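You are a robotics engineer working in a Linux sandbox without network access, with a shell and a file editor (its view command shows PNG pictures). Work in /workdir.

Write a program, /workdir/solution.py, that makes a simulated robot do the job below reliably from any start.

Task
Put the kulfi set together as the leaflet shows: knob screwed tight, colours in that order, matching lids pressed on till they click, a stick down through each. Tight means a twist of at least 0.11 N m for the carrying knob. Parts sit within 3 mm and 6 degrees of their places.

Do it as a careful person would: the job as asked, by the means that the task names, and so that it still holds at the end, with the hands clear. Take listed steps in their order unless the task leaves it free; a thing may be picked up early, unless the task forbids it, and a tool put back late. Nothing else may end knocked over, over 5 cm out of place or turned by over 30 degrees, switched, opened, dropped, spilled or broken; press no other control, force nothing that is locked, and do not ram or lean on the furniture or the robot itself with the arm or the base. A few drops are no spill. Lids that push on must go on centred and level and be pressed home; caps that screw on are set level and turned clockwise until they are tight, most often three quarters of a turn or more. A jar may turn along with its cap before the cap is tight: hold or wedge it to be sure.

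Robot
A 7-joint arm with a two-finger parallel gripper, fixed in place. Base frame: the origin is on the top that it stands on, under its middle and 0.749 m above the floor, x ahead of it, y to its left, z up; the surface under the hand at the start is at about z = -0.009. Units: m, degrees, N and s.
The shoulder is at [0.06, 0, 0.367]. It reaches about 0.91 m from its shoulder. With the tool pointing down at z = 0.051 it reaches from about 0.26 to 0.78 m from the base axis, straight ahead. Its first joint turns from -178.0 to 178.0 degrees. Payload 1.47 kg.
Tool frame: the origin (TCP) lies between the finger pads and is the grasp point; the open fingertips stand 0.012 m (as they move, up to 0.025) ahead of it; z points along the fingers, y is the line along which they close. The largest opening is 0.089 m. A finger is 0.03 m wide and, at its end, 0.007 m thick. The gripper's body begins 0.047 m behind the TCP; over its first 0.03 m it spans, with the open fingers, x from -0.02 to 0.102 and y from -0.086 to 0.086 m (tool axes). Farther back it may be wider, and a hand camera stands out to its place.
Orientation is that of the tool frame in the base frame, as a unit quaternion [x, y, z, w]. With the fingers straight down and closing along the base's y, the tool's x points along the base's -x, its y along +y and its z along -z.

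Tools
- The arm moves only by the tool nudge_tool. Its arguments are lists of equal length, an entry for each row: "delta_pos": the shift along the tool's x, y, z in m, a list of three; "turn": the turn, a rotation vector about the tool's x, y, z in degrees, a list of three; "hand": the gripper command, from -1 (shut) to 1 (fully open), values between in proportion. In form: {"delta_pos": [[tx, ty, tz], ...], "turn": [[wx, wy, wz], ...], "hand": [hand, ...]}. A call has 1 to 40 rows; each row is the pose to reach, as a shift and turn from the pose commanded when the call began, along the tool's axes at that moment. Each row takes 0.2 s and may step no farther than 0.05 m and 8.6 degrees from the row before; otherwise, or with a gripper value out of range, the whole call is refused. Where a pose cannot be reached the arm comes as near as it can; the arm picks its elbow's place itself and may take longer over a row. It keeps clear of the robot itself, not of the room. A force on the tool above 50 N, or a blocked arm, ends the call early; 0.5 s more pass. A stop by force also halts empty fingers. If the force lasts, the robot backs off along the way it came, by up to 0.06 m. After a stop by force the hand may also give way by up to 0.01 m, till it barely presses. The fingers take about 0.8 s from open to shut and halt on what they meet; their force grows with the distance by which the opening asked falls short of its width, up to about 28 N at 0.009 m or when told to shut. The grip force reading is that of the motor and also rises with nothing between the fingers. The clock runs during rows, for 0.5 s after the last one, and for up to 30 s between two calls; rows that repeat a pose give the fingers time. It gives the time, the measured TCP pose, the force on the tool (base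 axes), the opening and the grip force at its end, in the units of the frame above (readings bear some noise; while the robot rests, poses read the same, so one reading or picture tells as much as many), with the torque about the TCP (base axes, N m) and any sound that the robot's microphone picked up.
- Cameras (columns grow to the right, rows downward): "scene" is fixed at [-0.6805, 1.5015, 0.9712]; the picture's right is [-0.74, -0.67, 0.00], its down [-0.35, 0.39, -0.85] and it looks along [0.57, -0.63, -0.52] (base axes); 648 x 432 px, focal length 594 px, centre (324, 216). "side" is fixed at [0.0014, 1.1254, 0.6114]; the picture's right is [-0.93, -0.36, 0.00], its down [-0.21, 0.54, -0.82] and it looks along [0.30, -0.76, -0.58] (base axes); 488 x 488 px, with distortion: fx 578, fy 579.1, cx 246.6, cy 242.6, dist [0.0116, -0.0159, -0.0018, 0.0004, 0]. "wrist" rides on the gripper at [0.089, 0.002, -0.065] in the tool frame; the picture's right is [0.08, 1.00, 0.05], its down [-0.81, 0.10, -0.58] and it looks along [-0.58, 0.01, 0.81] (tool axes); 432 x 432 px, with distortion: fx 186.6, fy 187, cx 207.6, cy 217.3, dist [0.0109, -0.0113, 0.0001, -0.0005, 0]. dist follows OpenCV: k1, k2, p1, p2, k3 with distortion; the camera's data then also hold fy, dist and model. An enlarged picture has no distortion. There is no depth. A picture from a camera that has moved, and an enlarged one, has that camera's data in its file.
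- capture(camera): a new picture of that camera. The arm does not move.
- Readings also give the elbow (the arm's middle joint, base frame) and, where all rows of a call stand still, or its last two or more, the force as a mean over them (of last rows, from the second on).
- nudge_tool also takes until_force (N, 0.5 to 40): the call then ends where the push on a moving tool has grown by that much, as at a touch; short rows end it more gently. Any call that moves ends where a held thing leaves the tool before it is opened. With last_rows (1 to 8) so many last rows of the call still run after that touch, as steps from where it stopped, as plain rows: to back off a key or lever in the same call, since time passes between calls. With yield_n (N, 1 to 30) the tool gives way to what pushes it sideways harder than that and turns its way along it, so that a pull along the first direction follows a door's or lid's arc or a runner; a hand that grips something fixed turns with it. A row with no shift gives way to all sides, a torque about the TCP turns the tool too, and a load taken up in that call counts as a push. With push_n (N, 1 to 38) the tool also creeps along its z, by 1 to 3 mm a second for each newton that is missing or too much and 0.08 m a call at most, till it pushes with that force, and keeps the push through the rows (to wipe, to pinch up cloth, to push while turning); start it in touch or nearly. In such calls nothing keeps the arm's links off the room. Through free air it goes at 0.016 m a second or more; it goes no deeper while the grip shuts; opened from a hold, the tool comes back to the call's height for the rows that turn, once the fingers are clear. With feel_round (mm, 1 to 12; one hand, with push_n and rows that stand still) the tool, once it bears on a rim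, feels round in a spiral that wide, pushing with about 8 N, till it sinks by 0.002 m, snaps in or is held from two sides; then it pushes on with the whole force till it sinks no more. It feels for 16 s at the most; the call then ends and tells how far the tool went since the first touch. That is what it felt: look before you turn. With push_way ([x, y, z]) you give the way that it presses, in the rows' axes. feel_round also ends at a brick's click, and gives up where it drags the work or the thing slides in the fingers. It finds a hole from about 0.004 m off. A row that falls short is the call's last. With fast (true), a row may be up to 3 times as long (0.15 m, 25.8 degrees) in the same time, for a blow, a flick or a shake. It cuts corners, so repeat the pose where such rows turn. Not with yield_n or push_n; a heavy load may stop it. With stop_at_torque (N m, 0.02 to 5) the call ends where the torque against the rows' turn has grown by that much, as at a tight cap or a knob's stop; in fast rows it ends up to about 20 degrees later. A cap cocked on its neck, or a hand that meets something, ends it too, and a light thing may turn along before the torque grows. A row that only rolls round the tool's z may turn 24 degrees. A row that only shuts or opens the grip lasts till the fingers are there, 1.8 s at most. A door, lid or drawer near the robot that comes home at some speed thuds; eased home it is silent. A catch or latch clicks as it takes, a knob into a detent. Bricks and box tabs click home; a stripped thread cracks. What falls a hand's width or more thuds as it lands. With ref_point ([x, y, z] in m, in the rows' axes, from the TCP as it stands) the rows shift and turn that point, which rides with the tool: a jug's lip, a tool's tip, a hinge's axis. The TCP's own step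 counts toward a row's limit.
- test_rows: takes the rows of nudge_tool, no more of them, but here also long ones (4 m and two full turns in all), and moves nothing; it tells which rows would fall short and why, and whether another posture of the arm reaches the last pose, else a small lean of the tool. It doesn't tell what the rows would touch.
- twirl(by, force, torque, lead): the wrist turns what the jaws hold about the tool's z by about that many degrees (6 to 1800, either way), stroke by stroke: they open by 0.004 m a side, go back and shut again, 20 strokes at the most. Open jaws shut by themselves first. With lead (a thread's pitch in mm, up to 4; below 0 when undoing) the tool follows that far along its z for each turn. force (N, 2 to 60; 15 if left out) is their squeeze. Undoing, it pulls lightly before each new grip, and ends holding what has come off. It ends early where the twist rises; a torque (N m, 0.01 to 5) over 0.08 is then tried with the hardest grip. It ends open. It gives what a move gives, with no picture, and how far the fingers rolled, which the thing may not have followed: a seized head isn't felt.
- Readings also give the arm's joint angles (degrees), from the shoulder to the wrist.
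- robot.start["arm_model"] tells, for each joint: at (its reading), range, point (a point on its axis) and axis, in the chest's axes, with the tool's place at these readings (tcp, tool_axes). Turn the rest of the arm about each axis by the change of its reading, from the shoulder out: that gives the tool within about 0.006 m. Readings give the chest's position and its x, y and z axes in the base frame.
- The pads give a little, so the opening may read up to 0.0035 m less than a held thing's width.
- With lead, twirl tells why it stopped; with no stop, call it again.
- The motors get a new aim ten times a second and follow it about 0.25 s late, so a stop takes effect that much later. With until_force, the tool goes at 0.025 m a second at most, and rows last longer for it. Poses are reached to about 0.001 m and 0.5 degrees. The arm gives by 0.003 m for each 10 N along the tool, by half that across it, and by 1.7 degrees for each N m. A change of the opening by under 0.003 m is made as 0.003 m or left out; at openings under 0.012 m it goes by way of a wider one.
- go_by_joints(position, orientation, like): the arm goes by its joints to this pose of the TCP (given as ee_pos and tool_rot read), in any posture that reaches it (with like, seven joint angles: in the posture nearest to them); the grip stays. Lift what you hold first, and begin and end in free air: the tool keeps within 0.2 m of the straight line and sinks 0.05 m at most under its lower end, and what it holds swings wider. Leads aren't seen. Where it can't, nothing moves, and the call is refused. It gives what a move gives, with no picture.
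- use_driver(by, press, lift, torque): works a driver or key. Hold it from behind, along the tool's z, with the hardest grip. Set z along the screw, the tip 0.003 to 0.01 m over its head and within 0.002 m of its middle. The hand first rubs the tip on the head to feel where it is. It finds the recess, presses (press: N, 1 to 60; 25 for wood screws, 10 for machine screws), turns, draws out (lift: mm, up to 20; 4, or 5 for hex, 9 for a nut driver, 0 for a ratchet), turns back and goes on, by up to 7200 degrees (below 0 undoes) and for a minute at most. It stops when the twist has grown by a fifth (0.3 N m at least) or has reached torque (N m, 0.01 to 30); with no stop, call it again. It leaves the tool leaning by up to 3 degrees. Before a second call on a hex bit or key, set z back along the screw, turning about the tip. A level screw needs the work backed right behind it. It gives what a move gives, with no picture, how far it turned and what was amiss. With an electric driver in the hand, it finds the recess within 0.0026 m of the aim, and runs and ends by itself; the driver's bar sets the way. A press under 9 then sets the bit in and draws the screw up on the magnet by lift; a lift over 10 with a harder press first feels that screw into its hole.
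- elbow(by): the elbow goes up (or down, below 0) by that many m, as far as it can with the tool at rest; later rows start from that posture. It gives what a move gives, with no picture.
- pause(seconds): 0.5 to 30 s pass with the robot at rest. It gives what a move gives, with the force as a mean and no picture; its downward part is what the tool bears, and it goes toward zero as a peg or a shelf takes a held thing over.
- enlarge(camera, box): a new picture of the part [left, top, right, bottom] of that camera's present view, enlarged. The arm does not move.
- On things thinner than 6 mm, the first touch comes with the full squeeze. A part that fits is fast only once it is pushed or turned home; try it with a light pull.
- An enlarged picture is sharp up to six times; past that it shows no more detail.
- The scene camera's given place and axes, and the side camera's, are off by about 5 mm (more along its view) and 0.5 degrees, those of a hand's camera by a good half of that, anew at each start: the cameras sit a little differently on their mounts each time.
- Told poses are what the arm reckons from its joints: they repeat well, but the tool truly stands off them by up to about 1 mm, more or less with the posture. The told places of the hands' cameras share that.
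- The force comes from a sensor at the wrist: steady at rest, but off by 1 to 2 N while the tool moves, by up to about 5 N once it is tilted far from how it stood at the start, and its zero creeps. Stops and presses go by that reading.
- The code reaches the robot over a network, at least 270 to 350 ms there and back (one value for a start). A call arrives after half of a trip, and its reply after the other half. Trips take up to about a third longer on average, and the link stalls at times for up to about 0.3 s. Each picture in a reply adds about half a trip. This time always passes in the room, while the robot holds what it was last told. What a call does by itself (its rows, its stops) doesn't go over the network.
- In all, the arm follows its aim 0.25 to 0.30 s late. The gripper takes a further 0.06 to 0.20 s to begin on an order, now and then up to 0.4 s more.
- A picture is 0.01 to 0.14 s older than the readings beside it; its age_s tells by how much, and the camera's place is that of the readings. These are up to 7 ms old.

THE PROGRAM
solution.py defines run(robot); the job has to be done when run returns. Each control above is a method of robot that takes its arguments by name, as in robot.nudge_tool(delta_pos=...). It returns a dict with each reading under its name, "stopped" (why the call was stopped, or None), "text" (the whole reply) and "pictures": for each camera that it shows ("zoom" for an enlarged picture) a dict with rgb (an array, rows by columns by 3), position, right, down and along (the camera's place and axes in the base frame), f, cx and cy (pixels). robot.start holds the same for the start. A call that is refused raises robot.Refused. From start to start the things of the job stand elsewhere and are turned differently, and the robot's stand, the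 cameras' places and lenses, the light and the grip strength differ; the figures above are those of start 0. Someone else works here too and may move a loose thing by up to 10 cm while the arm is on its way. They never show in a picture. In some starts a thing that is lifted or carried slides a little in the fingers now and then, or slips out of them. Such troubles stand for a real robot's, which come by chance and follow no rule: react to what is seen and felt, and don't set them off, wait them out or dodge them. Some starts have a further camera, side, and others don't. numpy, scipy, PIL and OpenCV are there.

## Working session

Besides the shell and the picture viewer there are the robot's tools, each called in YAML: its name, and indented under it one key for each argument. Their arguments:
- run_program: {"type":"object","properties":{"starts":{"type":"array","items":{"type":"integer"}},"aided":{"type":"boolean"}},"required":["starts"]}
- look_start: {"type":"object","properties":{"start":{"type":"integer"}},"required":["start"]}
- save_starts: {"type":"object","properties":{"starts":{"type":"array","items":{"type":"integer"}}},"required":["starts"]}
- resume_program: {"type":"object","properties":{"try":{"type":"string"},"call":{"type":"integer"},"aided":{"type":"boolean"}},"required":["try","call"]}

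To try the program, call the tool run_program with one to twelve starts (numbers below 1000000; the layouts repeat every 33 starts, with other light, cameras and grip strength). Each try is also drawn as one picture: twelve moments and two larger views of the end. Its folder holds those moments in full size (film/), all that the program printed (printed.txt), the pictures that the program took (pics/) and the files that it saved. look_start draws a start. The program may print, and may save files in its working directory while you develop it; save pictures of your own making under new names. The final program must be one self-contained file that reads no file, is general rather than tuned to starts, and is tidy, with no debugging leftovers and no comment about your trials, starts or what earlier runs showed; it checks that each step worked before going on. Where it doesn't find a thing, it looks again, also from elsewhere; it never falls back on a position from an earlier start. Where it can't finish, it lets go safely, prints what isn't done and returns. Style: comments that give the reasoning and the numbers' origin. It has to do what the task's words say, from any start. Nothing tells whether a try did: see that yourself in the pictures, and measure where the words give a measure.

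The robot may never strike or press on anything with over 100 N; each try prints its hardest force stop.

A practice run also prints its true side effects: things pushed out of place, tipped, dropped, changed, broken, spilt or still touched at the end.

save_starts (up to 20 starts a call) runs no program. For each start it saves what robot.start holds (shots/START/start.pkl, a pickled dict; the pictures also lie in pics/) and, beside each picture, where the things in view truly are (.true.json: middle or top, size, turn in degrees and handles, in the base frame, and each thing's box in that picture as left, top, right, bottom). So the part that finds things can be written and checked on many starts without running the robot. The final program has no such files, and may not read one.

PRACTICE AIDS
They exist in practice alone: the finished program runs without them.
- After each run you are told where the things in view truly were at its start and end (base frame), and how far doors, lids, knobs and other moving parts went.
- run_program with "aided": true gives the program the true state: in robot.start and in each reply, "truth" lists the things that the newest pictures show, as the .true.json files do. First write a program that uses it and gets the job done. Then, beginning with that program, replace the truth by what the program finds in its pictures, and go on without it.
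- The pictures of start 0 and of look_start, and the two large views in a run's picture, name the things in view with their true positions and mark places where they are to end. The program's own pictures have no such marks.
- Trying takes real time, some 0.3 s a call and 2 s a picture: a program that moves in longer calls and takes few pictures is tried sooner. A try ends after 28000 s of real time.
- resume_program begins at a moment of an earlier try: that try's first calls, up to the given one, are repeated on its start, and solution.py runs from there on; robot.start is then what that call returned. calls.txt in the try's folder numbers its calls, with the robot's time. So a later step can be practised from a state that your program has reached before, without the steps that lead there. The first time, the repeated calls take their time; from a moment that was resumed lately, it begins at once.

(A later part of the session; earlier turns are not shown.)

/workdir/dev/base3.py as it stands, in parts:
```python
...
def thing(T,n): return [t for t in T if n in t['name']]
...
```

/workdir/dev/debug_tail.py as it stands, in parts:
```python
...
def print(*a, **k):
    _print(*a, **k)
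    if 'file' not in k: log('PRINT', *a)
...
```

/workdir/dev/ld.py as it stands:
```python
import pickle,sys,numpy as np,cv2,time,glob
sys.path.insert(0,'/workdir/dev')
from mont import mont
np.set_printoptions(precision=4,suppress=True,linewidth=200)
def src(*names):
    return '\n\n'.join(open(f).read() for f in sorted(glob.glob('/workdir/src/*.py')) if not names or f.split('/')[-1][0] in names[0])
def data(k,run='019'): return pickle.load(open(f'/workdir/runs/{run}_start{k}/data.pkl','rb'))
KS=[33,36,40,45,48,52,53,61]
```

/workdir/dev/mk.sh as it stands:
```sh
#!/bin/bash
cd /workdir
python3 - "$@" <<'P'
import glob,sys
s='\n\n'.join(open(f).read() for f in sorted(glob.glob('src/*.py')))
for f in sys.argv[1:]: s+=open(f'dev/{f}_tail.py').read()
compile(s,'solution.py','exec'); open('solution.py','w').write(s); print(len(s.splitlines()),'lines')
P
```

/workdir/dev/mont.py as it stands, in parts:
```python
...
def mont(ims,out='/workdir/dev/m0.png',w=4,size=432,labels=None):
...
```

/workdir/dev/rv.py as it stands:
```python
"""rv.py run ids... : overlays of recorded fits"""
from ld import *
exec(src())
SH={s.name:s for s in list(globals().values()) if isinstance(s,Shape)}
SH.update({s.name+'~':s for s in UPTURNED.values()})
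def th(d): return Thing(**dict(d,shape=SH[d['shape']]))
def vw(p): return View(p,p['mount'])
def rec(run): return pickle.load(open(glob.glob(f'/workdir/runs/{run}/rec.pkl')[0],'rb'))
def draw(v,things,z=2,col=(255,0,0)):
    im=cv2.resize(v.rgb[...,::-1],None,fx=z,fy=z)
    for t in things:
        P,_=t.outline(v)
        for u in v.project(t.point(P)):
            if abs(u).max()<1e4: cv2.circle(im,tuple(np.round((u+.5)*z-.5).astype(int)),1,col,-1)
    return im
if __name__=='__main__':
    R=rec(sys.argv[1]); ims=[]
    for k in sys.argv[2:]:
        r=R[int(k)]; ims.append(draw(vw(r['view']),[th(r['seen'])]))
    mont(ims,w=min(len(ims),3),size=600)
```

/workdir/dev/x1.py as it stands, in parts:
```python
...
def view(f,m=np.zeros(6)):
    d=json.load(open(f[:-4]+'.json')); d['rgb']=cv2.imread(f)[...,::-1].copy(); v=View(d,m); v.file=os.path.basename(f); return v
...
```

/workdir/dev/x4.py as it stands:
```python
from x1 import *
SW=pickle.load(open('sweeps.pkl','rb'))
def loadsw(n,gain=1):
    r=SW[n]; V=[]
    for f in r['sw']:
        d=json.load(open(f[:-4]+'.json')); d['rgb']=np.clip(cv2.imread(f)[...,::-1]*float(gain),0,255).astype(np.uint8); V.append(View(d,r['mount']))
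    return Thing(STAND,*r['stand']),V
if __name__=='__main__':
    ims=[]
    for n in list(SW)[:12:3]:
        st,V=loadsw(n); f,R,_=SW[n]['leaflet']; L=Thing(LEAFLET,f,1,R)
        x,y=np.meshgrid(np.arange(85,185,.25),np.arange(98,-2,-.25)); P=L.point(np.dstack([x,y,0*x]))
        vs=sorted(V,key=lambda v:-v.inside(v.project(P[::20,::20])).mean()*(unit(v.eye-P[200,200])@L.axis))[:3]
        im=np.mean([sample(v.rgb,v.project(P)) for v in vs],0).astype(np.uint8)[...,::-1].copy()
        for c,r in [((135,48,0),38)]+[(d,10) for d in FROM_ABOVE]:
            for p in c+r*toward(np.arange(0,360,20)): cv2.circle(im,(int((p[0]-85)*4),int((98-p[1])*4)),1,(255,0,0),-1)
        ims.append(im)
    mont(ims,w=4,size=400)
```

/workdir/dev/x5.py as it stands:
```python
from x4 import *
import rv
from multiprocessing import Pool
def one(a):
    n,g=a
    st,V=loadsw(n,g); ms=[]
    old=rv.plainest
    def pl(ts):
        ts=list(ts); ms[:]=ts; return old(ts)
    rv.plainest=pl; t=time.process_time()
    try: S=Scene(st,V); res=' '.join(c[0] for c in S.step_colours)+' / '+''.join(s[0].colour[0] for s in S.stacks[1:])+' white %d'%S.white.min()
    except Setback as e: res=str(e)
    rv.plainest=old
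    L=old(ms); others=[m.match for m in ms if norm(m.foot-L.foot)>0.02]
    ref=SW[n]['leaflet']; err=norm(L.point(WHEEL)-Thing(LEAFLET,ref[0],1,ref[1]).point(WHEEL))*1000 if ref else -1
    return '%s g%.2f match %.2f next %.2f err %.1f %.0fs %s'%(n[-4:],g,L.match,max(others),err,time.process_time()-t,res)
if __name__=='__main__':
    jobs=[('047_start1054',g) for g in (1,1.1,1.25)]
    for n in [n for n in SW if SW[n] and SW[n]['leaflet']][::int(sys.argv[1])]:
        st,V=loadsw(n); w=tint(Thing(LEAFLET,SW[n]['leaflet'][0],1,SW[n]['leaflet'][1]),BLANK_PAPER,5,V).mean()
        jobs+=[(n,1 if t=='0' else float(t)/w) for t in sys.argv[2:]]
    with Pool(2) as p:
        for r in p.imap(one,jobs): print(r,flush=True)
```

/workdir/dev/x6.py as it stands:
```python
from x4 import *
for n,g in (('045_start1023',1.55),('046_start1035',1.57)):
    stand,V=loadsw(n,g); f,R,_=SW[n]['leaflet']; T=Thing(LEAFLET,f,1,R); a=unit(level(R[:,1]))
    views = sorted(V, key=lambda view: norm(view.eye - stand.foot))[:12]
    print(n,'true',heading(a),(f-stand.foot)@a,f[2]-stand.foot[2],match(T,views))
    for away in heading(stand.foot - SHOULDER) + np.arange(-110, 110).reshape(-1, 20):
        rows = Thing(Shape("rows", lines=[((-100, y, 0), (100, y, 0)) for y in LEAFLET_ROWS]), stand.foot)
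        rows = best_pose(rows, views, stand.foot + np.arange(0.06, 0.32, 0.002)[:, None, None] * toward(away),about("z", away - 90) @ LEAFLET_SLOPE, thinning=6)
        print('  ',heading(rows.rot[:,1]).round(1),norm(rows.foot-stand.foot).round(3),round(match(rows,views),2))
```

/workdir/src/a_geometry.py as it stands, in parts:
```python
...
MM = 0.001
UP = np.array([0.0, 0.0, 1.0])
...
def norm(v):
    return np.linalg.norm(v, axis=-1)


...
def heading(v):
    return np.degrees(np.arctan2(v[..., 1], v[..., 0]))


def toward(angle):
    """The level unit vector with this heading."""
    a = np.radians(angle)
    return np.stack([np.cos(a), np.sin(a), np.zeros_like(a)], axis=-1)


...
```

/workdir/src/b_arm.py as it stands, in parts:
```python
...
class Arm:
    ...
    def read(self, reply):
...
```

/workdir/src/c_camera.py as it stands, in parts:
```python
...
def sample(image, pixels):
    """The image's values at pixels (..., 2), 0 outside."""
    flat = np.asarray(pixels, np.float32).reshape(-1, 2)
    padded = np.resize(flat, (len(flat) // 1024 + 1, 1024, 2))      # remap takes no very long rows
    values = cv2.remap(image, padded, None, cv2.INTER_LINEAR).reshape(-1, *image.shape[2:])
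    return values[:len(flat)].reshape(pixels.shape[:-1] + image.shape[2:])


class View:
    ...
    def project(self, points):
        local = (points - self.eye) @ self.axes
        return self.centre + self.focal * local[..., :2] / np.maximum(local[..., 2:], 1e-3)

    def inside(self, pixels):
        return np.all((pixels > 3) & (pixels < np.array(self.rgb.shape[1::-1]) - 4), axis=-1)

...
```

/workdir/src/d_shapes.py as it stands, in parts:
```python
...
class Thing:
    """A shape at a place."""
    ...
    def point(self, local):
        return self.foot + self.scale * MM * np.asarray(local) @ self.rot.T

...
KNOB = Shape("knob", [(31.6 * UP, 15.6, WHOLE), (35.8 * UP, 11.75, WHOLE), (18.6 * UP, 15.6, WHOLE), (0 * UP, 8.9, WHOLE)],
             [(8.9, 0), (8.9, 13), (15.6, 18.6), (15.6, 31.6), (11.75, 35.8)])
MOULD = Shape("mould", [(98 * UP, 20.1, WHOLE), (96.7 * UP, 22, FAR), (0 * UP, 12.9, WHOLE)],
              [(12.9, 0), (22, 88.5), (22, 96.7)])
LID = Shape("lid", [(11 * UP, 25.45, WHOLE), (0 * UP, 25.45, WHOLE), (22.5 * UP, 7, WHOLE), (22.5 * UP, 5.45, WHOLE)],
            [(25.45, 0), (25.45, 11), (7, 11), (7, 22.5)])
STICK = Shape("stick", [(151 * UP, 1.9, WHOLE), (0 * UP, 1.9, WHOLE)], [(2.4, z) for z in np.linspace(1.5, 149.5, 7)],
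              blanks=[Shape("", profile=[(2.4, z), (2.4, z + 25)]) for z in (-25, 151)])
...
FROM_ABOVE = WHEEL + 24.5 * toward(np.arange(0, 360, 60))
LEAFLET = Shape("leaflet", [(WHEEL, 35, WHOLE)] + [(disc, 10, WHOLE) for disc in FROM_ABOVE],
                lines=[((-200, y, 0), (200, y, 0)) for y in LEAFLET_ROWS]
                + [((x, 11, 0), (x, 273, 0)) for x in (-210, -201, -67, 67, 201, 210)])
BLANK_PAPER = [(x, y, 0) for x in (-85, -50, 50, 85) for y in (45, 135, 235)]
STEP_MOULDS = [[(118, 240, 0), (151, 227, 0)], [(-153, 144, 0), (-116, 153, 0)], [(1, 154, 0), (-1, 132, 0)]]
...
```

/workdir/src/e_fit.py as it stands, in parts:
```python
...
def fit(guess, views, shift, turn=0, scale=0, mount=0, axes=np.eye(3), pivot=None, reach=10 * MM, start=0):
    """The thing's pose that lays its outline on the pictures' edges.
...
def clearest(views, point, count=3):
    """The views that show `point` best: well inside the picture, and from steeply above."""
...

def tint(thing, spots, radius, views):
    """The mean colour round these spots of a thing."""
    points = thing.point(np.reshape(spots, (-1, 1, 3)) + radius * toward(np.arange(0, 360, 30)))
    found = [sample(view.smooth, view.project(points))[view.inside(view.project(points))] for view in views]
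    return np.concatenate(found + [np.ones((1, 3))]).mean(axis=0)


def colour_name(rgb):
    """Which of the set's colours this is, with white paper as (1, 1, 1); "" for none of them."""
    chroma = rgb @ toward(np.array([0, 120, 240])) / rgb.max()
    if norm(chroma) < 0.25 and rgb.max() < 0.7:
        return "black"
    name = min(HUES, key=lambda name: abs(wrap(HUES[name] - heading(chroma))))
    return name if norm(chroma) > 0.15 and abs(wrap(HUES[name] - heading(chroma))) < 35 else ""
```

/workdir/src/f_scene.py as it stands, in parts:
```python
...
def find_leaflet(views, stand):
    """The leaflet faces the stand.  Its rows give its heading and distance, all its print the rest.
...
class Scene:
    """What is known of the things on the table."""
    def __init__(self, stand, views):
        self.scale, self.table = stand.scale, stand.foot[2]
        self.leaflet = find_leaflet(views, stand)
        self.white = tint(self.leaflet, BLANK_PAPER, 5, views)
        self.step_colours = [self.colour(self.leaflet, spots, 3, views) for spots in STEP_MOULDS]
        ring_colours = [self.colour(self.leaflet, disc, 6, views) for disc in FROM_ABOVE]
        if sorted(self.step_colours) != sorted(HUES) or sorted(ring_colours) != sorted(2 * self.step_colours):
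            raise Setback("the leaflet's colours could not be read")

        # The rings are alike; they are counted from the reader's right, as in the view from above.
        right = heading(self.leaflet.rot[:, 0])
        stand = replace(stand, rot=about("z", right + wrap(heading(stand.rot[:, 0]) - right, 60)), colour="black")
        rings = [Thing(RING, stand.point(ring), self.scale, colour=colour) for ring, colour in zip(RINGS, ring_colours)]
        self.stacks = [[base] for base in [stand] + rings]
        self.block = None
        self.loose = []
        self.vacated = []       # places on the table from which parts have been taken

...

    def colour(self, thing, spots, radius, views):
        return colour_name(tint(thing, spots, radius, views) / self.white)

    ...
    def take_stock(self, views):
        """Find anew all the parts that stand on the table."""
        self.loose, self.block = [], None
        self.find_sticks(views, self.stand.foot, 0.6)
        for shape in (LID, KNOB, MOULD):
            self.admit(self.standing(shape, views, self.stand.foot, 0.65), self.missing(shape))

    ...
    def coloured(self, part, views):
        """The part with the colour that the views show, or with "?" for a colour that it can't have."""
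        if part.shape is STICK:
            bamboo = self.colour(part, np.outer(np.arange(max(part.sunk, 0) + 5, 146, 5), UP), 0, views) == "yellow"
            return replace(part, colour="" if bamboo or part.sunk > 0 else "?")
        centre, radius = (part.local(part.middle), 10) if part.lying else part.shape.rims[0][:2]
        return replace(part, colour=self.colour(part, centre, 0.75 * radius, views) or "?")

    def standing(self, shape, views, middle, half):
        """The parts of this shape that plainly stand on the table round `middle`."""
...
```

View /workdir/dev/m0.png

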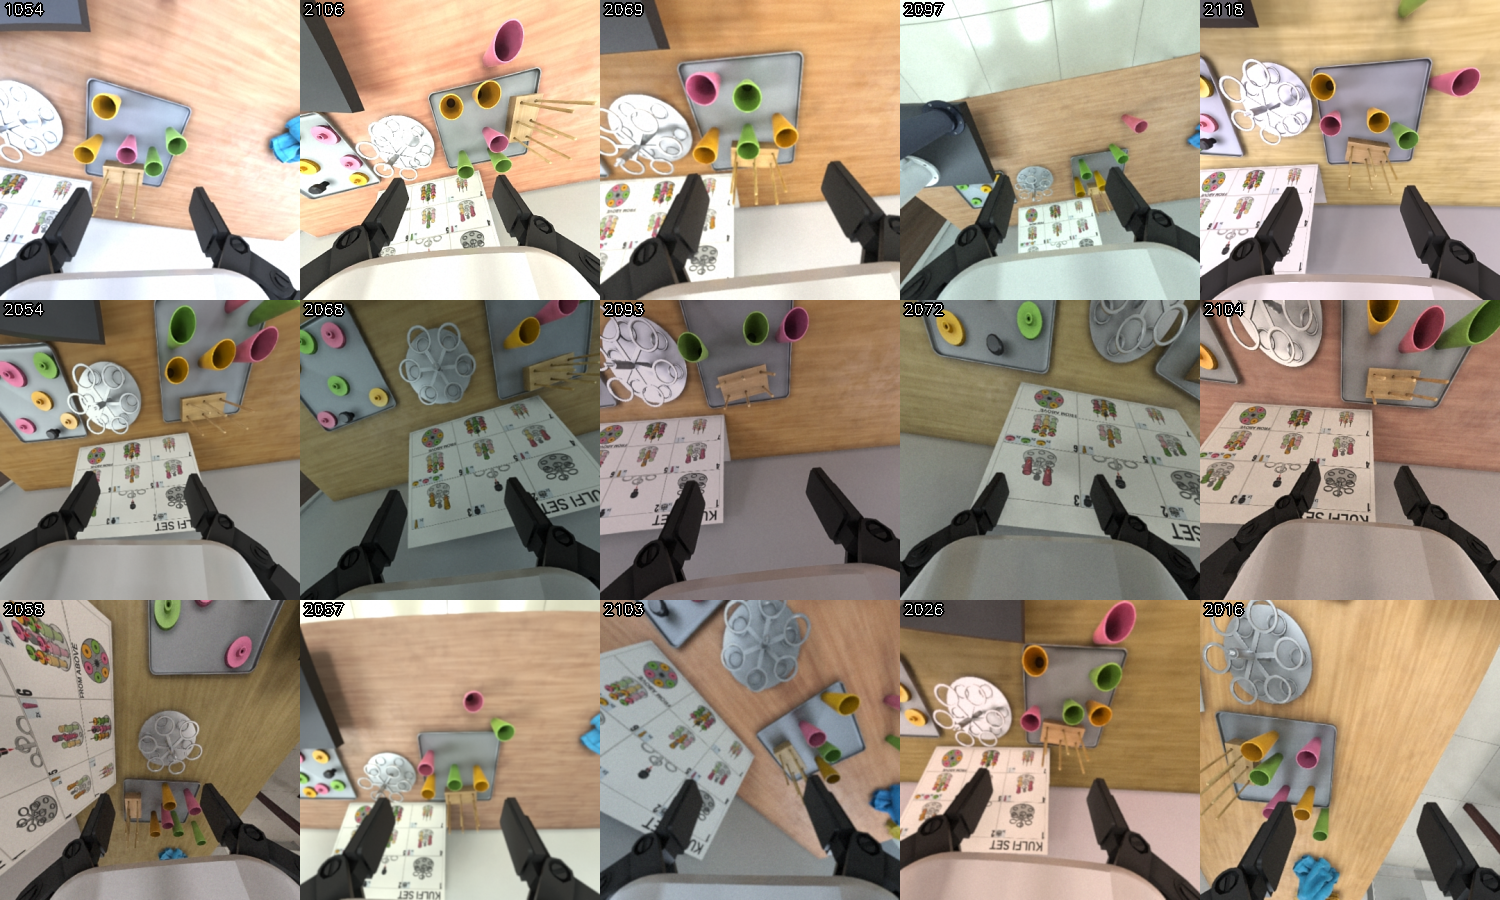

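```bash
cd /workdir/dev; sed -i "s/(('045_start1023',1.55),('046_start1035',1.57))/(('046_start1043',1.51),)/; s/arange(0.06,/arange(0.1,/" x6.py; python3 x6.py; cat > x7.py <<'E'
from x4 import *
import rv
def desc(rgb):
    c=rgb @ toward(np.array([0, 120, 240])) / rgb.max(); return '%s(max %.2f c %.2f h %.0f)'%(colour_name(rgb)[:2],rgb.max(),norm(c),heading(c))
for n,g in (('047_start1054',1),('047_start1054',1.15),('047_start1049',1),('047_start1049',1.68)):
    st,V=loadsw(n,g); L=find_leaflet(V,st); w=tint(L,BLANK_PAPER,5,V); print(n,g,w)
    print('  steps',[desc(tint(L,s,3,V)/w) for s in STEP_MOULDS]); print('  wheel',[desc(tint(L,s,6,V)/w) for s in FROM_ABOVE[:3]])
    try: S=Scene(st,V)
    except Setback: continue
    S.take_stock(V); print('  ',len(S.loose),'block %.2f'%S.block.match,[round(p.match,2) for p in S.loose if p.shape is STICK])
    for sh in (KNOB,LID,MOULD):
        o=[]
        for p in S.standing(sh,V,st.foot,0.65):
            c,r=sh.rims[0][:2]; o.append('%.2f '%p.match+desc(tint(p,c,.75*r,clearest(V,p.head))/w))
        print('  ',sh.name,o)
E
python3 x7.py
```

```text
046_start1043 true 10.419986065885865 0.1841372871208606 0.0031797206632428097 0.5459674677319748
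   -79.1 0.152 0.38
   -48.1 0.1 0.08
   -21.1 0.1 0.13
   -7.1 0.102 0.13
   14.9 0.182 0.31
   30.9 0.2 0.13
   40.9 0.216 0.06
   62.9 0.1 0.1
   98.9 0.116 0.19
   106.9 0.116 0.29
   120.9 0.12 0.09
047_start1054 1 [253.9773 253.9393 253.9544]
  steps ['gr(max 0.68 c 0.34 h 108)', 'pi(max 0.73 c 0.33 h -16)', 'ye(max 0.74 c 0.46 h 45)']
  wheel ['gr(max 0.79 c 0.35 h 104)', 'pi(max 0.90 c 0.32 h -16)', 'ye(max 0.92 c 0.55 h 48)']
   17 block 0.81 [np.float64(0.68), np.float64(0.67), np.float64(0.63), np.float64(0.52), np.float64(0.44), np.float64(0.4)]
   knob ['0.91 bl(max 0.53 c 0.16 h -146)']
   lid ['0.70 ye(max 0.98 c 0.43 h 60)', '0.72 ye(max 0.98 c 0.32 h 60)', '0.74 gr(max 0.98 c 0.17 h 83)', '0.73 gr(max 0.98 c 0.21 h 91)', '0.73 (max 0.98 c 0.10 h -60)', '0.76 (max 0.98 c 0.10 h -60)']
   mould ['0.95 gr(max 0.41 c 0.45 h 103)', '0.95 ye(max 0.53 c 0.77 h 44)', '0.90 gr(max 0.42 c 0.46 h 103)', '0.94 ye(max 0.54 c 0.77 h 45)', '0.96 pi(max 0.45 c 0.43 h -15)', '0.93 pi(max 0.48 c 0.42 h -14)']
047_start1054 1.15 [254.4266 254.4266 254.4266]
  steps ['gr(max 0.74 c 0.32 h 109)', 'pi(max 0.81 c 0.32 h -16)', 'ye(max 0.80 c 0.38 h 46)']
  wheel ['gr(max 0.91 c 0.35 h 104)', 'pi(max 0.97 c 0.28 h -20)', 'ye(max 0.97 c 0.54 h 54)']
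   15 block 0.81 [np.float64(0.68), np.float64(0.68), np.float64(0.64), np.float64(0.53), np.float64(0.45), np.float64(0.37)]
   knob ['0.91 bl(max 0.61 c 0.16 h -146)']
   lid ['0.68 ye(max 0.98 c 0.35 h 60)', '0.67 ye(max 0.98 c 0.23 h 60)', '0.72 (max 0.98 c 0.08 h 60)', '0.70 (max 0.98 c 0.12 h 66)', '0.66 (max 0.98 c 0.01 h -60)', '0.67 (max 0.98 c 0.00 h -60)']
   mould ['0.94 gr(max 0.47 c 0.45 h 103)', '0.93 ye(max 0.60 c 0.77 h 44)', '0.88 gr(max 0.48 c 0.46 h 103)', '0.94 ye(max 0.61 c 0.77 h 45)', '0.94 pi(max 0.51 c 0.43 h -15)', '0.93 pi(max 0.55 c 0.43 h -14)']
047_start1049 1 [199.4807 195.387  192.9928]
  steps ['pi(max 0.65 c 0.39 h -17)', 'gr(max 0.55 c 0.41 h 92)', 'ye(max 0.65 c 0.53 h 37)']
  wheel ['pi(max 0.80 c 0.38 h -16)', 'gr(max 0.69 c 0.41 h 91)', 'ye(max 0.85 c 0.59 h 40)']
   18 block 0.77 [np.float64(0.66), np.float64(0.65), np.float64(0.64), np.float64(0.45), np.float64(0.38)]
   knob ['0.82 bl(max 0.34 c 0.11 h -144)']
   lid ['0.79 ye(max 1.20 c 0.65 h 43)', '0.80 ye(max 1.19 c 0.68 h 43)', '0.80 pi(max 1.19 c 0.37 h -30)', '0.75 pi(max 1.05 c 0.40 h -29)', '0.77 gr(max 0.97 c 0.47 h 91)', '0.76 gr(max 0.96 c 0.47 h 91)']
   mould ['0.95 ye(max 0.43 c 0.84 h 34)', '0.87 pi(max 0.43 c 0.54 h -22)', '0.86 gr(max 0.33 c 0.60 h 90)', '0.82 gr(max 0.34 c 0.61 h 90)', '0.85 pi(max 0.44 c 0.53 h -23)', '0.88 ye(max 0.49 c 0.85 h 36)']
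047_start1049 1.68 [254.4009 254.4009 254.4009]
  steps ['(max 0.84 c 0.13 h -13)', 'gr(max 0.76 c 0.16 h 75)', 'ye(max 0.80 c 0.26 h 34)']
  wheel ['pi(max 0.96 c 0.34 h -18)', 'gr(max 0.88 c 0.41 h 88)', 'ye(max 0.97 c 0.58 h 48)']
```

```bash
cd /workdir/dev; cat > x8.py <<'E'
from x4 import *
def desc(rgb):
    c=rgb @ toward(np.array([0, 120, 240])) / rgb.max(); return '%.2f/%.2f/%4.0f'%(rgb.max(),norm(c),heading(c))
ims=[]
for n,g in (('047_start1054',1),('047_start1054',1.15)):
    st,V=loadsw(n,g); S=Scene(st,V)
    for sh in (LID,KNOB):
      for p in S.standing(sh,V,st.foot,0.65):
        vs=clearest(V,p.head); c=sh.rims[0][0]
        if g==1:
            u=vs[0].project(p.head).astype(int); ims.append(vs[0].rgb[u[1]-30:u[1]+30,u[0]-30:u[0]+30,::-1])
        print(sh.name,[desc(tint(p,c,r*sh.rims[0][1],vs)/S.white) for r in (.15,.25,.35,.5,.75,.9)],'spout',desc(tint(p,17*UP,5,vs)/S.white))
mont(ims,w=7,size=200)
E
python3 x8.py
```

```text
lid ['0.87/0.59/  55', '0.95/0.59/  56', '0.97/0.56/  58', '0.97/0.52/  60', '0.98/0.43/  60', '0.97/0.40/  60'] spout 0.96/0.56/  57
lid ['0.87/0.54/  55', '0.94/0.50/  57', '0.97/0.45/  58', '0.97/0.40/  60', '0.98/0.32/  60', '0.97/0.29/  60'] spout 0.96/0.50/  58
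lid ['0.83/0.32/  99', '0.93/0.29/  98', '0.96/0.28/  99', '0.97/0.23/  95', '0.98/0.17/  83', '0.98/0.16/  85'] spout 0.95/0.28/  97
lid ['0.82/0.33/ 101', '0.91/0.32/ 101', '0.95/0.31/ 102', '0.97/0.27/ 100', '0.98/0.21/  91', '0.97/0.19/  94'] spout 0.92/0.30/ 100
lid ['0.85/0.24/ -36', '0.93/0.25/ -35', '0.97/0.21/ -44', '0.97/0.17/ -54', '0.98/0.10/ -60', '0.97/0.09/ -60'] spout 0.96/0.20/ -43
lid ['0.87/0.22/ -38', '0.95/0.20/ -42', '0.97/0.20/ -45', '0.97/0.17/ -55', '0.98/0.10/ -60', '0.97/0.09/ -61'] spout 0.96/0.18/ -46
knob ['0.65/0.18/-146', '0.65/0.18/-146', '0.65/0.18/-147', '0.65/0.17/-147', '0.53/0.16/-146', '0.45/0.17/-146'] spout 0.64/0.17/-146
lid ['0.89/0.57/  55', '0.96/0.56/  58', '0.97/0.51/  60', '0.98/0.45/  60', '0.98/0.35/  60', '0.97/0.32/  60'] spout 0.96/0.53/  58
lid ['0.91/0.51/  56', '0.96/0.45/  58', '0.97/0.38/  60', '0.98/0.31/  60', '0.98/0.23/  60', '0.97/0.20/  60'] spout 0.96/0.46/  58
lid ['0.88/0.26/  93', '0.96/0.23/  88', '0.98/0.20/  86', '0.98/0.15/  72', '0.98/0.08/  60', '0.98/0.06/  61'] spout 0.97/0.21/  85
lid ['0.86/0.29/  96', '0.95/0.27/  95', '0.97/0.23/  93', '0.98/0.17/  84', '0.98/0.12/  66', '0.97/0.10/  67'] spout 0.95/0.25/  92
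lid ['0.89/0.18/ -39', '0.96/0.20/ -42', '0.98/0.13/ -58', '0.98/0.07/ -60', '0.98/0.01/ -60', '0.98/0.01/ -59'] spout 0.97/0.12/ -53
lid ['0.91/0.16/ -43', '0.97/0.13/ -49', '0.98/0.13/ -58', '0.98/0.07/ -60', '0.98/0.00/ -60', '0.98/0.00/ -62'] spout 0.97/0.10/ -55
knob ['0.74/0.18/-146', '0.74/0.18/-146', '0.74/0.18/-147', '0.74/0.17/-147', '0.61/0.16/-146', '0.51/0.17/-146'] spout 0.73/0.17/-146
```

View /workdir/dev/m0.png

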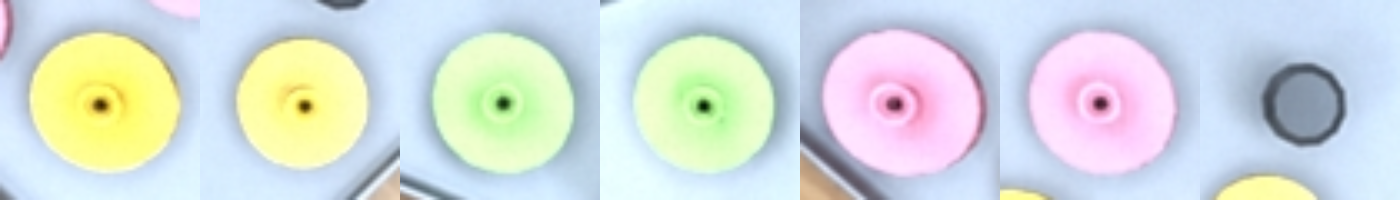

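```bash
cd /workdir; python3 - <<'E'
p='src/e_fit.py'; s=open(p).read()
a=s.index('def tint('); b=s.index('def colour_name')
s=s[:a]+'''def shades(thing, spots, radii, views):
    """The colours that the views show on circles round these spots of a thing."""
    points = thing.point(np.reshape(spots, (-1, 1, 1, 3)) + np.reshape(radii, (-1, 1, 1)) * toward(np.arange(0, 360, 30)))
    found = [sample(view.smooth, view.project(points))[view.inside(view.project(points))] for view in views]
    return np.concatenate(found + [np.full((1, 3), 255)])       # white, if no view shows them


def tint(colours):
    """The mean of these colours.  Those too bright for the camera have faded, and count little."""
    return np.average(colours, axis=0, weights=np.where(colours.max(axis=1) < 250, 1, 0.03))


'''+s[b:]
open(p,'w').write(s)
p='src/f_scene.py'; s=open(p).read()
s=s.replace("self.white = tint(self.leaflet, BLANK_PAPER, 5, views)","self.white = np.median(shades(self.leaflet, BLANK_PAPER, 5, views), axis=0)")
s=s.replace('''    def colour(self, thing, spots, radius, views):
        return colour_name(tint(thing, spots, radius, views) / self.white)''','''    def colour(self, thing, spots, radii, views):
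        return colour_name(tint(shades(thing, spots, radii, views)) / self.white)''')
s=s.replace('''        return replace(part, colour=self.colour(part, centre, 0.75 * radius, views) or "?")''','''        # In bright light a lid keeps its colour only in the shade of its spout.
        radii = [0.75 * radius] + [4, 6, 8] * (part.shape is LID)
        return replace(part, colour=self.colour(part, centre, radii, views) or "?")''')
open(p,'w').write(s)
E
cd dev; grep -l "tint(" *.py; sed -i 's/w=tint(Thing(LEAFLET,SW\[n\]\[.leaflet.\]\[0\],1,SW\[n\]\[.leaflet.\]\[1\]),BLANK_PAPER,5,V).mean()/w=np.median(shades(Thing(LEAFLET,SW[n]["leaflet"][0],1,SW[n]["leaflet"][1]),BLANK_PAPER,5,V),0).mean()/' x5.py
cat > x7.py <<'E'
from x4 import *
from multiprocessing import Pool
import rv
def desc(rgb):
    c=rgb @ toward(np.array([0, 120, 240])) / rgb.max(); return colour_name(rgb),rgb.max(),norm(c),heading(c)
def one(a):
    n,t=a; st,V=loadsw(n); L=find_leaflet(V,st) if not SW[n]['leaflet'] else fit(Thing(LEAFLET,SW[n]["leaflet"][0],1,SW[n]["leaflet"][1]),V,3*MM,1,reach=4*MM)
    w=np.median(shades(L,BLANK_PAPER,5,V),0).mean()
    if t: st,V=loadsw(n,t/w if t>5 else t)
    old=rv.find_leaflet; rv.find_leaflet=lambda *a:L
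    w=np.median(shades(L,BLANK_PAPER,5,V),0)
    out=[('step',*desc(tint(shades(L,s,3,V))/w),1) for s in STEP_MOULDS]+[('wheel',*desc(tint(shades(L,s,6,V))/w),1) for s in FROM_ABOVE]
    try: S=Scene(st,V)
    except Setback as e: print(n,e); return n,out
    finally: rv.find_leaflet=old
    for sh in (KNOB,LID,MOULD):
        for p in S.standing(sh,V,st.foot,0.65):
            c,r=sh.rims[0][:2]; out.append((sh.name,*desc(tint(shades(p,c,[.75*r]+[4,6,8]*(sh is LID),clearest(V,p.head)))/w),p.match))
    return n,out
if __name__=='__main__':
  names=[n for n in SW if SW[n] and SW[n]['leaflet']]
  for title,jobs in (('1054',[('047_start1054',0)]),('1054x1.15',[('047_start1054',1.15)]),('as is',[(n,0) for n in names]),('white 300',[(n,300) for n in names[::2]])):
    with Pool(2) as p: R=p.map(one,jobs,1)
    print('==',title,len(jobs)); G={}
    for n,out in R:
        for o in out: G.setdefault(o[:2],[]).append(o[2:])
    for k in sorted(G):
        a=np.array(G[k]); print('  ',k,len(a),'max %.2f-%.2f chroma %.2f-%.2f hue %.0f..%.0f match %.2f'%(a[:,0].min(),a[:,0].max(),a[:,1].min(),a[:,1].max(),a[:,2].min(),a[:,2].max(),a[:,3].min()))
E
time OMP_NUM_THREADS=1 OPENBLAS_NUM_THREADS=1 python3 x7.py
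```

```text
x5.py
x7.py
x8.py
== 1054 1
   ('knob', 'black') 1 max 0.55-0.55 chroma 0.16-0.16 hue -146..-146 match 0.91
   ('lid', 'green') 2 max 0.88-0.88 chroma 0.32-0.33 hue 100..102 match 0.73
   ('lid', 'pink') 2 max 0.90-0.92 chroma 0.23-0.26 hue -38..-34 match 0.73
   ('lid', 'yellow') 2 max 0.90-0.91 chroma 0.53-0.60 hue 53..54 match 0.70
   ('mould', 'green') 2 max 0.42-0.43 chroma 0.45-0.46 hue 103..103 match 0.90
   ('mould', 'pink') 2 max 0.46-0.50 chroma 0.42-0.43 hue -15..-14 match 0.93
   ('mould', 'yellow') 2 max 0.54-0.55 chroma 0.77-0.77 hue 44..45 match 0.94
   ('step', 'green') 1 max 0.70-0.70 chroma 0.34-0.34 hue 108..108 match 1.00
   ('step', 'pink') 1 max 0.74-0.74 chroma 0.33-0.33 hue -16..-16 match 1.00
   ('step', 'yellow') 1 max 0.74-0.74 chroma 0.46-0.46 hue 45..45 match 1.00
   ('wheel', 'green') 2 max 0.81-0.82 chroma 0.35-0.35 hue 104..104 match 1.00
   ('wheel', 'pink') 2 max 0.88-0.92 chroma 0.31-0.32 hue -16..-15 match 1.00
   ('wheel', 'yellow') 2 max 0.90-0.91 chroma 0.54-0.54 hue 47..47 match 1.00
== 1054x1.15 1
   ('knob', 'black') 1 max 0.63-0.63 chroma 0.16-0.16 hue -146..-146 match 0.91
   ('lid', 'green') 2 max 0.86-0.89 chroma 0.30-0.32 hue 96..100 match 0.70
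   ('lid', 'pink') 2 max 0.85-0.91 chroma 0.20-0.23 hue -42..-38 match 0.66
   ('lid', 'yellow') 2 max 0.87-0.90 chroma 0.54-0.60 hue 53..55 match 0.67
   ('mould', 'green') 2 max 0.48-0.49 chroma 0.45-0.46 hue 103..103 match 0.88
   ('mould', 'pink') 2 max 0.53-0.57 chroma 0.42-0.43 hue -15..-14 match 0.93
   ('mould', 'yellow') 2 max 0.61-0.63 chroma 0.77-0.77 hue 44..45 match 0.93
   ('step', 'green') 1 max 0.80-0.80 chroma 0.34-0.34 hue 108..108 match 1.00
   ('step', 'pink') 1 max 0.84-0.84 chroma 0.33-0.33 hue -16..-16 match 1.00
   ('step', 'yellow') 1 max 0.84-0.84 chroma 0.45-0.45 hue 46..46 match 1.00
   ('wheel', 'green') 2 max 0.92-0.93 chroma 0.34-0.35 hue 104..104 match 1.00
   ('wheel', 'pink') 2 max 0.95-0.97 chroma 0.28-0.29 hue -17..-17 match 1.00
   ('wheel', 'yellow') 2 max 0.96-0.97 chroma 0.50-0.50 hue 49..52 match 1.00
== as is 31
   ('knob', 'black') 29 max 0.27-0.51 chroma 0.08-0.13 hue -174..-127 match 0.66
   ('lid', 'green') 62 max 0.62-1.06 chroma 0.20-0.52 hue 88..103 match 0.67
   ('lid', 'pink') 62 max 0.80-1.19 chroma 0.24-0.43 hue -34..-14 match 0.68
   ('lid', 'yellow') 62 max 0.78-1.18 chroma 0.41-0.78 hue 41..51 match 0.73
   ('mould', 'green') 62 max 0.29-0.44 chroma 0.50-0.65 hue 90..99 match 0.68
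   ('mould', 'pink') 62 max 0.39-0.60 chroma 0.47-0.57 hue -26..-10 match 0.71
   ('mould', 'yellow') 62 max 0.39-0.56 chroma 0.77-0.88 hue 34..42 match 0.71
   ('step', 'green') 31 max 0.46-0.61 chroma 0.32-0.46 hue 89..102 match 1.00
   ('step', 'pink') 31 max 0.60-0.75 chroma 0.33-0.45 hue -22..-7 match 1.00
   ('step', 'yellow') 31 max 0.57-0.77 chroma 0.51-0.68 hue 34..45 match 1.00
   ('wheel', 'green') 62 max 0.61-0.78 chroma 0.35-0.48 hue 87..98 match 1.00
   ('wheel', 'pink') 62 max 0.71-0.94 chroma 0.34-0.44 hue -22..-7 match 1.00
   ('wheel', 'yellow') 62 max 0.75-0.97 chroma 0.52-0.70 hue 35..47 match 1.00
== white 300 16
   ('knob', 'black') 15 max 0.25-0.49 chroma 0.01-0.18 hue -179..161 match 0.67
   ('lid', 'green') 32 max 0.71-0.89 chroma 0.33-0.54 hue 82..102 match 0.69
   ('lid', 'pink') 30 max 0.85-0.94 chroma 0.29-0.49 hue -39..-10 match 0.68
   ('lid', 'yellow') 32 max 0.81-0.93 chroma 0.56-0.82 hue 38..53 match 0.72
   ('mould', 'green') 32 max 0.34-0.50 chroma 0.52-0.67 hue 84..102 match 0.75
   ('mould', 'pink') 32 max 0.44-0.66 chroma 0.48-0.60 hue -31..-8 match 0.78
   ('mould', 'yellow') 32 max 0.45-0.66 chroma 0.78-0.88 hue 34..46 match 0.73
   ('step', 'green') 16 max 0.59-0.73 chroma 0.29-0.49 hue 79..109 match 1.00
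   ('step', 'pink') 16 max 0.70-0.88 chroma 0.31-0.48 hue -25..-3 match 1.00
   ('step', 'yellow') 16 max 0.68-0.90 chroma 0.53-0.68 hue 30..49 match 1.00
   ('wheel', 'green') 32 max 0.76-0.90 chroma 0.36-0.50 hue 78..105 match 1.00
   ('wheel', 'pink') 32 max 0.80-0.98 chroma 0.31-0.43 hue -25..-2 match 1.00
   ('wheel', 'yellow') 32 max 0.84-0.99 chroma 0.54-0.67 hue 32..51 match 1.00
real	5m44.035s
user	10m0.608s
sys	0m21.543s
```

```bash
cd /workdir/dev; cat > x9.py <<'E'
from x7 import *
if __name__=='__main__':
    names=[n for n in SW if SW[n] and SW[n]['leaflet']]
    with Pool(2) as p: R=p.map(one,[(n,0) for n in names],1)
    for n,out in R:
        low=[tuple(np.round(x,2) if not isinstance(x,str) else x for x in o) for o in out if o[0]=='lid' and o[3]<0.3]
        if low or not any(o[0]=='knob' for o in out): print(n,'knob' if any(o[0]=='knob' for o in out) else 'NO KNOB',[' '.join(map(str,l[1:])) for l in low])
E
OMP_NUM_THREADS=1 OPENBLAS_NUM_THREADS=1 python3 x9.py; cat debug_tail.py | head -70; cat lg.sh
```

```text
045_start1027 NO KNOB []
046_start1042 NO KNOB []
047_start1053 knob ['pink 1.15 0.24 -34.32 0.8', 'green 1.06 0.2 88.36 0.76', 'pink 1.19 0.27 -32.97 0.75']


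# ======== debug
import time as _time, pickle as _pickle, traceback as _tb, os as _os
np.set_printoptions(precision=1, suppress=True, linewidth=200)
_LOG = open('log.txt', 'w'); _REC = []; _S = {'n': 0, 't': 0, 't0': _time.time()}
def log(*a): print(f"[{_S['n']} {_S['t']:.0f}s]", *a, file=_LOG, flush=True)
class _Spy:
    def __init__(s, r): s.r = r; s.start = r.start; s.Refused = r.Refused
    def __getattr__(s, k):
        def f(**kw):
            try: R = getattr(s.r, k)(**kw)
            except s.r.Refused as e: log('REFUSED', k, e, np.round(kw.get('like', 0))); raise
            _S['n'] += 1; _S['t'] = R.get('t', _S['t'])
            if R.get('heard'): log('heard', R['heard'], R['ee_pos'], R['finger_gap'])
            if R.get('stopped') and 'asked' not in R['stopped'] or 'out of reach' in R['text'] or 'fall short' in R['text']: log('TEXT', k, R.get('ee_pos'), R.get('finger_gap'), R.get('force'), R['text'].split('chest axes')[-1].split('\n', 1)[-1][:400].replace('\n', ' | '))
            return R
        return f
def _show(t): return f"{t.name}{'~' * (t.shape in UPTURNED.values())} {t.foot*1000} tilt {angle_between(t.axis, UP):.1f} m {t.match:.2f}"
def _wrap(cls, name, after=None, before=None):
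    g = getattr(cls, name)
    def f(s, *a, **k):
        if before: log(name + '>', before(s, *a, **k))
        r = g(s, *a, **k)
        if after: log(name, after(s, r, *a, **k))
        return r
    setattr(cls, name, f)
def _pic(v): return dict(rgb=v.rgb, f=v.focal, cx=v.centre[0]+.5, cy=v.centre[1]+.5, position=v.told_eye, right=v.told_axes[:,0], down=v.told_axes[:,1], along=v.told_axes[:,2], mount=v.mount_error)
def _th(t): return dict(vars(t), shape=t.shape.name + '~' * (t.shape in UPTURNED.values()))
_fw = fit_widely
def fit_widely(guess, views, tries, **k):
    r = _fw(guess, views, tries, **k); who = _tb.extract_stack()[-2].name
    who = [f.name for f in _tb.extract_stack()[:-1] if f.name[0] != '<' and f.name != 'plainest'][-1]
    if who == 'measure': who += '_' + _tb.extract_stack()[-3].name
    if who not in ('sight_stand', 'strays'):
        ax = k.get('axes', _S['job'].arm.rot)
        log(f'  #{len(_REC)}', who, _show(r), 'd(tool)', (r.head - guess.head) @ ax * 1000, 'turn', rotation_vector(r.rot @ guess.rot.T) @ ax)
        _REC.append(dict(who=who, guess=_th(guess), seen=_th(r), view=_pic(views[0]), k=k, pos=_S['job'].arm.pos, rot=_S['job'].arm.rot, gap=_S['job'].arm.opening))
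    return r
_fs = fit_held_stick
def fit_held_stick(guess, view, rot):
    r = _fs(guess, view, rot)
    log(f'  #{len(_REC)}', 'heldstick', _show(r), 'dfoot(tool)', (r.foot - guess.foot) @ rot * 1000, 'turn', rotation_vector(r.rot @ guess.rot.T) @ rot)
    _REC.append(dict(who='heldstick', guess=_th(guess), seen=_th(r), view=_pic(view), k={}, pos=_S['job'].arm.pos, rot=rot, gap=_S['job'].arm.opening))
    return r
_wrap(Job, 'study', lambda s, r: f"{_show(s.scene.stand)} s {s.scene.scale:.3f} mount {s.camera.mount_error*[1000,1000,1000,10,10,10]} {s.scene.step_colours}")
_wrap(Scene, 'take_stock', lambda s, r, v, held=None: _REC.append(dict(who='stock', views=[_pic(x) for x in v], stacks=[[_th(t) for t in k] for k in s.stacks], white=s.white, leaflet=_th(s.leaflet))) or f'#{len(_REC)-1}' + ''.join('\n      ' + _show(t) for t in s.loose))
_wrap(Scene, 'follow_stand', lambda s, r, v, h: _show(s.stand) + f' yaw {heading(s.stand.rot[:,0]):.1f}')
_wrap(Job, 'approach', lambda s, r, R: f"at {s.arm.joints.round()}", lambda s, R: f"grip {R.grip*1000} yaw {wrap(R.yaw-heading(R.grip-SHOULDER)):.0f} lean {R.lean:.0f} q {R.joints.round()}")
_wrap(Job, 'recheck', lambda s, r, p: _show(r))
_wrap(Job, 'look_round', lambda s, r, sh, a: str([len(k) for k in s.scene.stacks]) + ''.join('\n      * ' + _show(t) for t in s.scene.loose if t.shape is sh))
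_wrap(Job, 'put_back', lambda s, r: f'{s.arm.pos*1000}')
_wrap(Job, 'close', lambda s, r, p: f"opening {s.arm.opening*1000:.1f} of {p.scale*HANDLING[p.shape].width:.1f} held {s.held.foot*1000} F {s.arm.force} q {s.arm.joints.round()}")
_wrap(Job, 'lower', lambda s, r, seat, o: f"{r} off {o*1000} foot-seat {(s.carried().foot-seat.foot)*1000} F {s.arm.force-s.free_force} q {s.arm.joints.round()}")
_wrap(Job, 'press', lambda s, r: f"{r} F {s.arm.force-s.free_force} max {_S.pop('F', 0)}", lambda s: _S.pop('F', 0) is None or '')
_wrap(Job, 'screw', lambda s, r, k: f"{r} M {_S['M']*100} F {s.arm.force} z {s.arm.pos*1000}")
_wrap(Job, 'persist', None, lambda s, k, sh: f"======== {k[0].colour} {sh.name} r {norm(level(k[0].foot-SHOULDER)):.3f} real {_time.time()-_S['t0']:.0f}")
_rd = Arm.read
def _read(s, R):
    _rd(s, R)
    if norm(s.force) > norm(_S.get('F', np.zeros(3))): _S['F'] = s.force
    if s.moment[2] > _S.get('M', np.zeros(3))[2]: _S['M'] = s.moment
Arm.read = _read
def _si(s, *a):
    Exception.__init__(s, *a); log('SETBACK', type(s).__name__, *a); _print(_S['n'], *a)
Setback.__init__ = _si
_ji = Job.__init__
def _init(s, r): _S['job'] = s; _ji(s, r)
Job.__init__ = _init
_run = run; _print = print
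#!/bin/bash
grep -E "SETBACK|PRINT|^      \*|put_back|look_round [a-z]|persist|take_stock" ../runs/$1/log.txt | sed -e 's/ d(tool).*//' -e 's/SETBACK [A-Za-z]* //' -e 's/ real.*//' -e 's/^\[[0-9]* [0-9]*s\]//' | tr -s ' ' | tr '\n' ';' | sed 's/persist> =*/\n/g'; echo
```

```bash
cd /workdir; cp -r src backup/src_048; dev/mk.sh debug; df -h . | tail -1
```

```text
1887 lines
/dev/vda        252G   20G   62G  24% /
```

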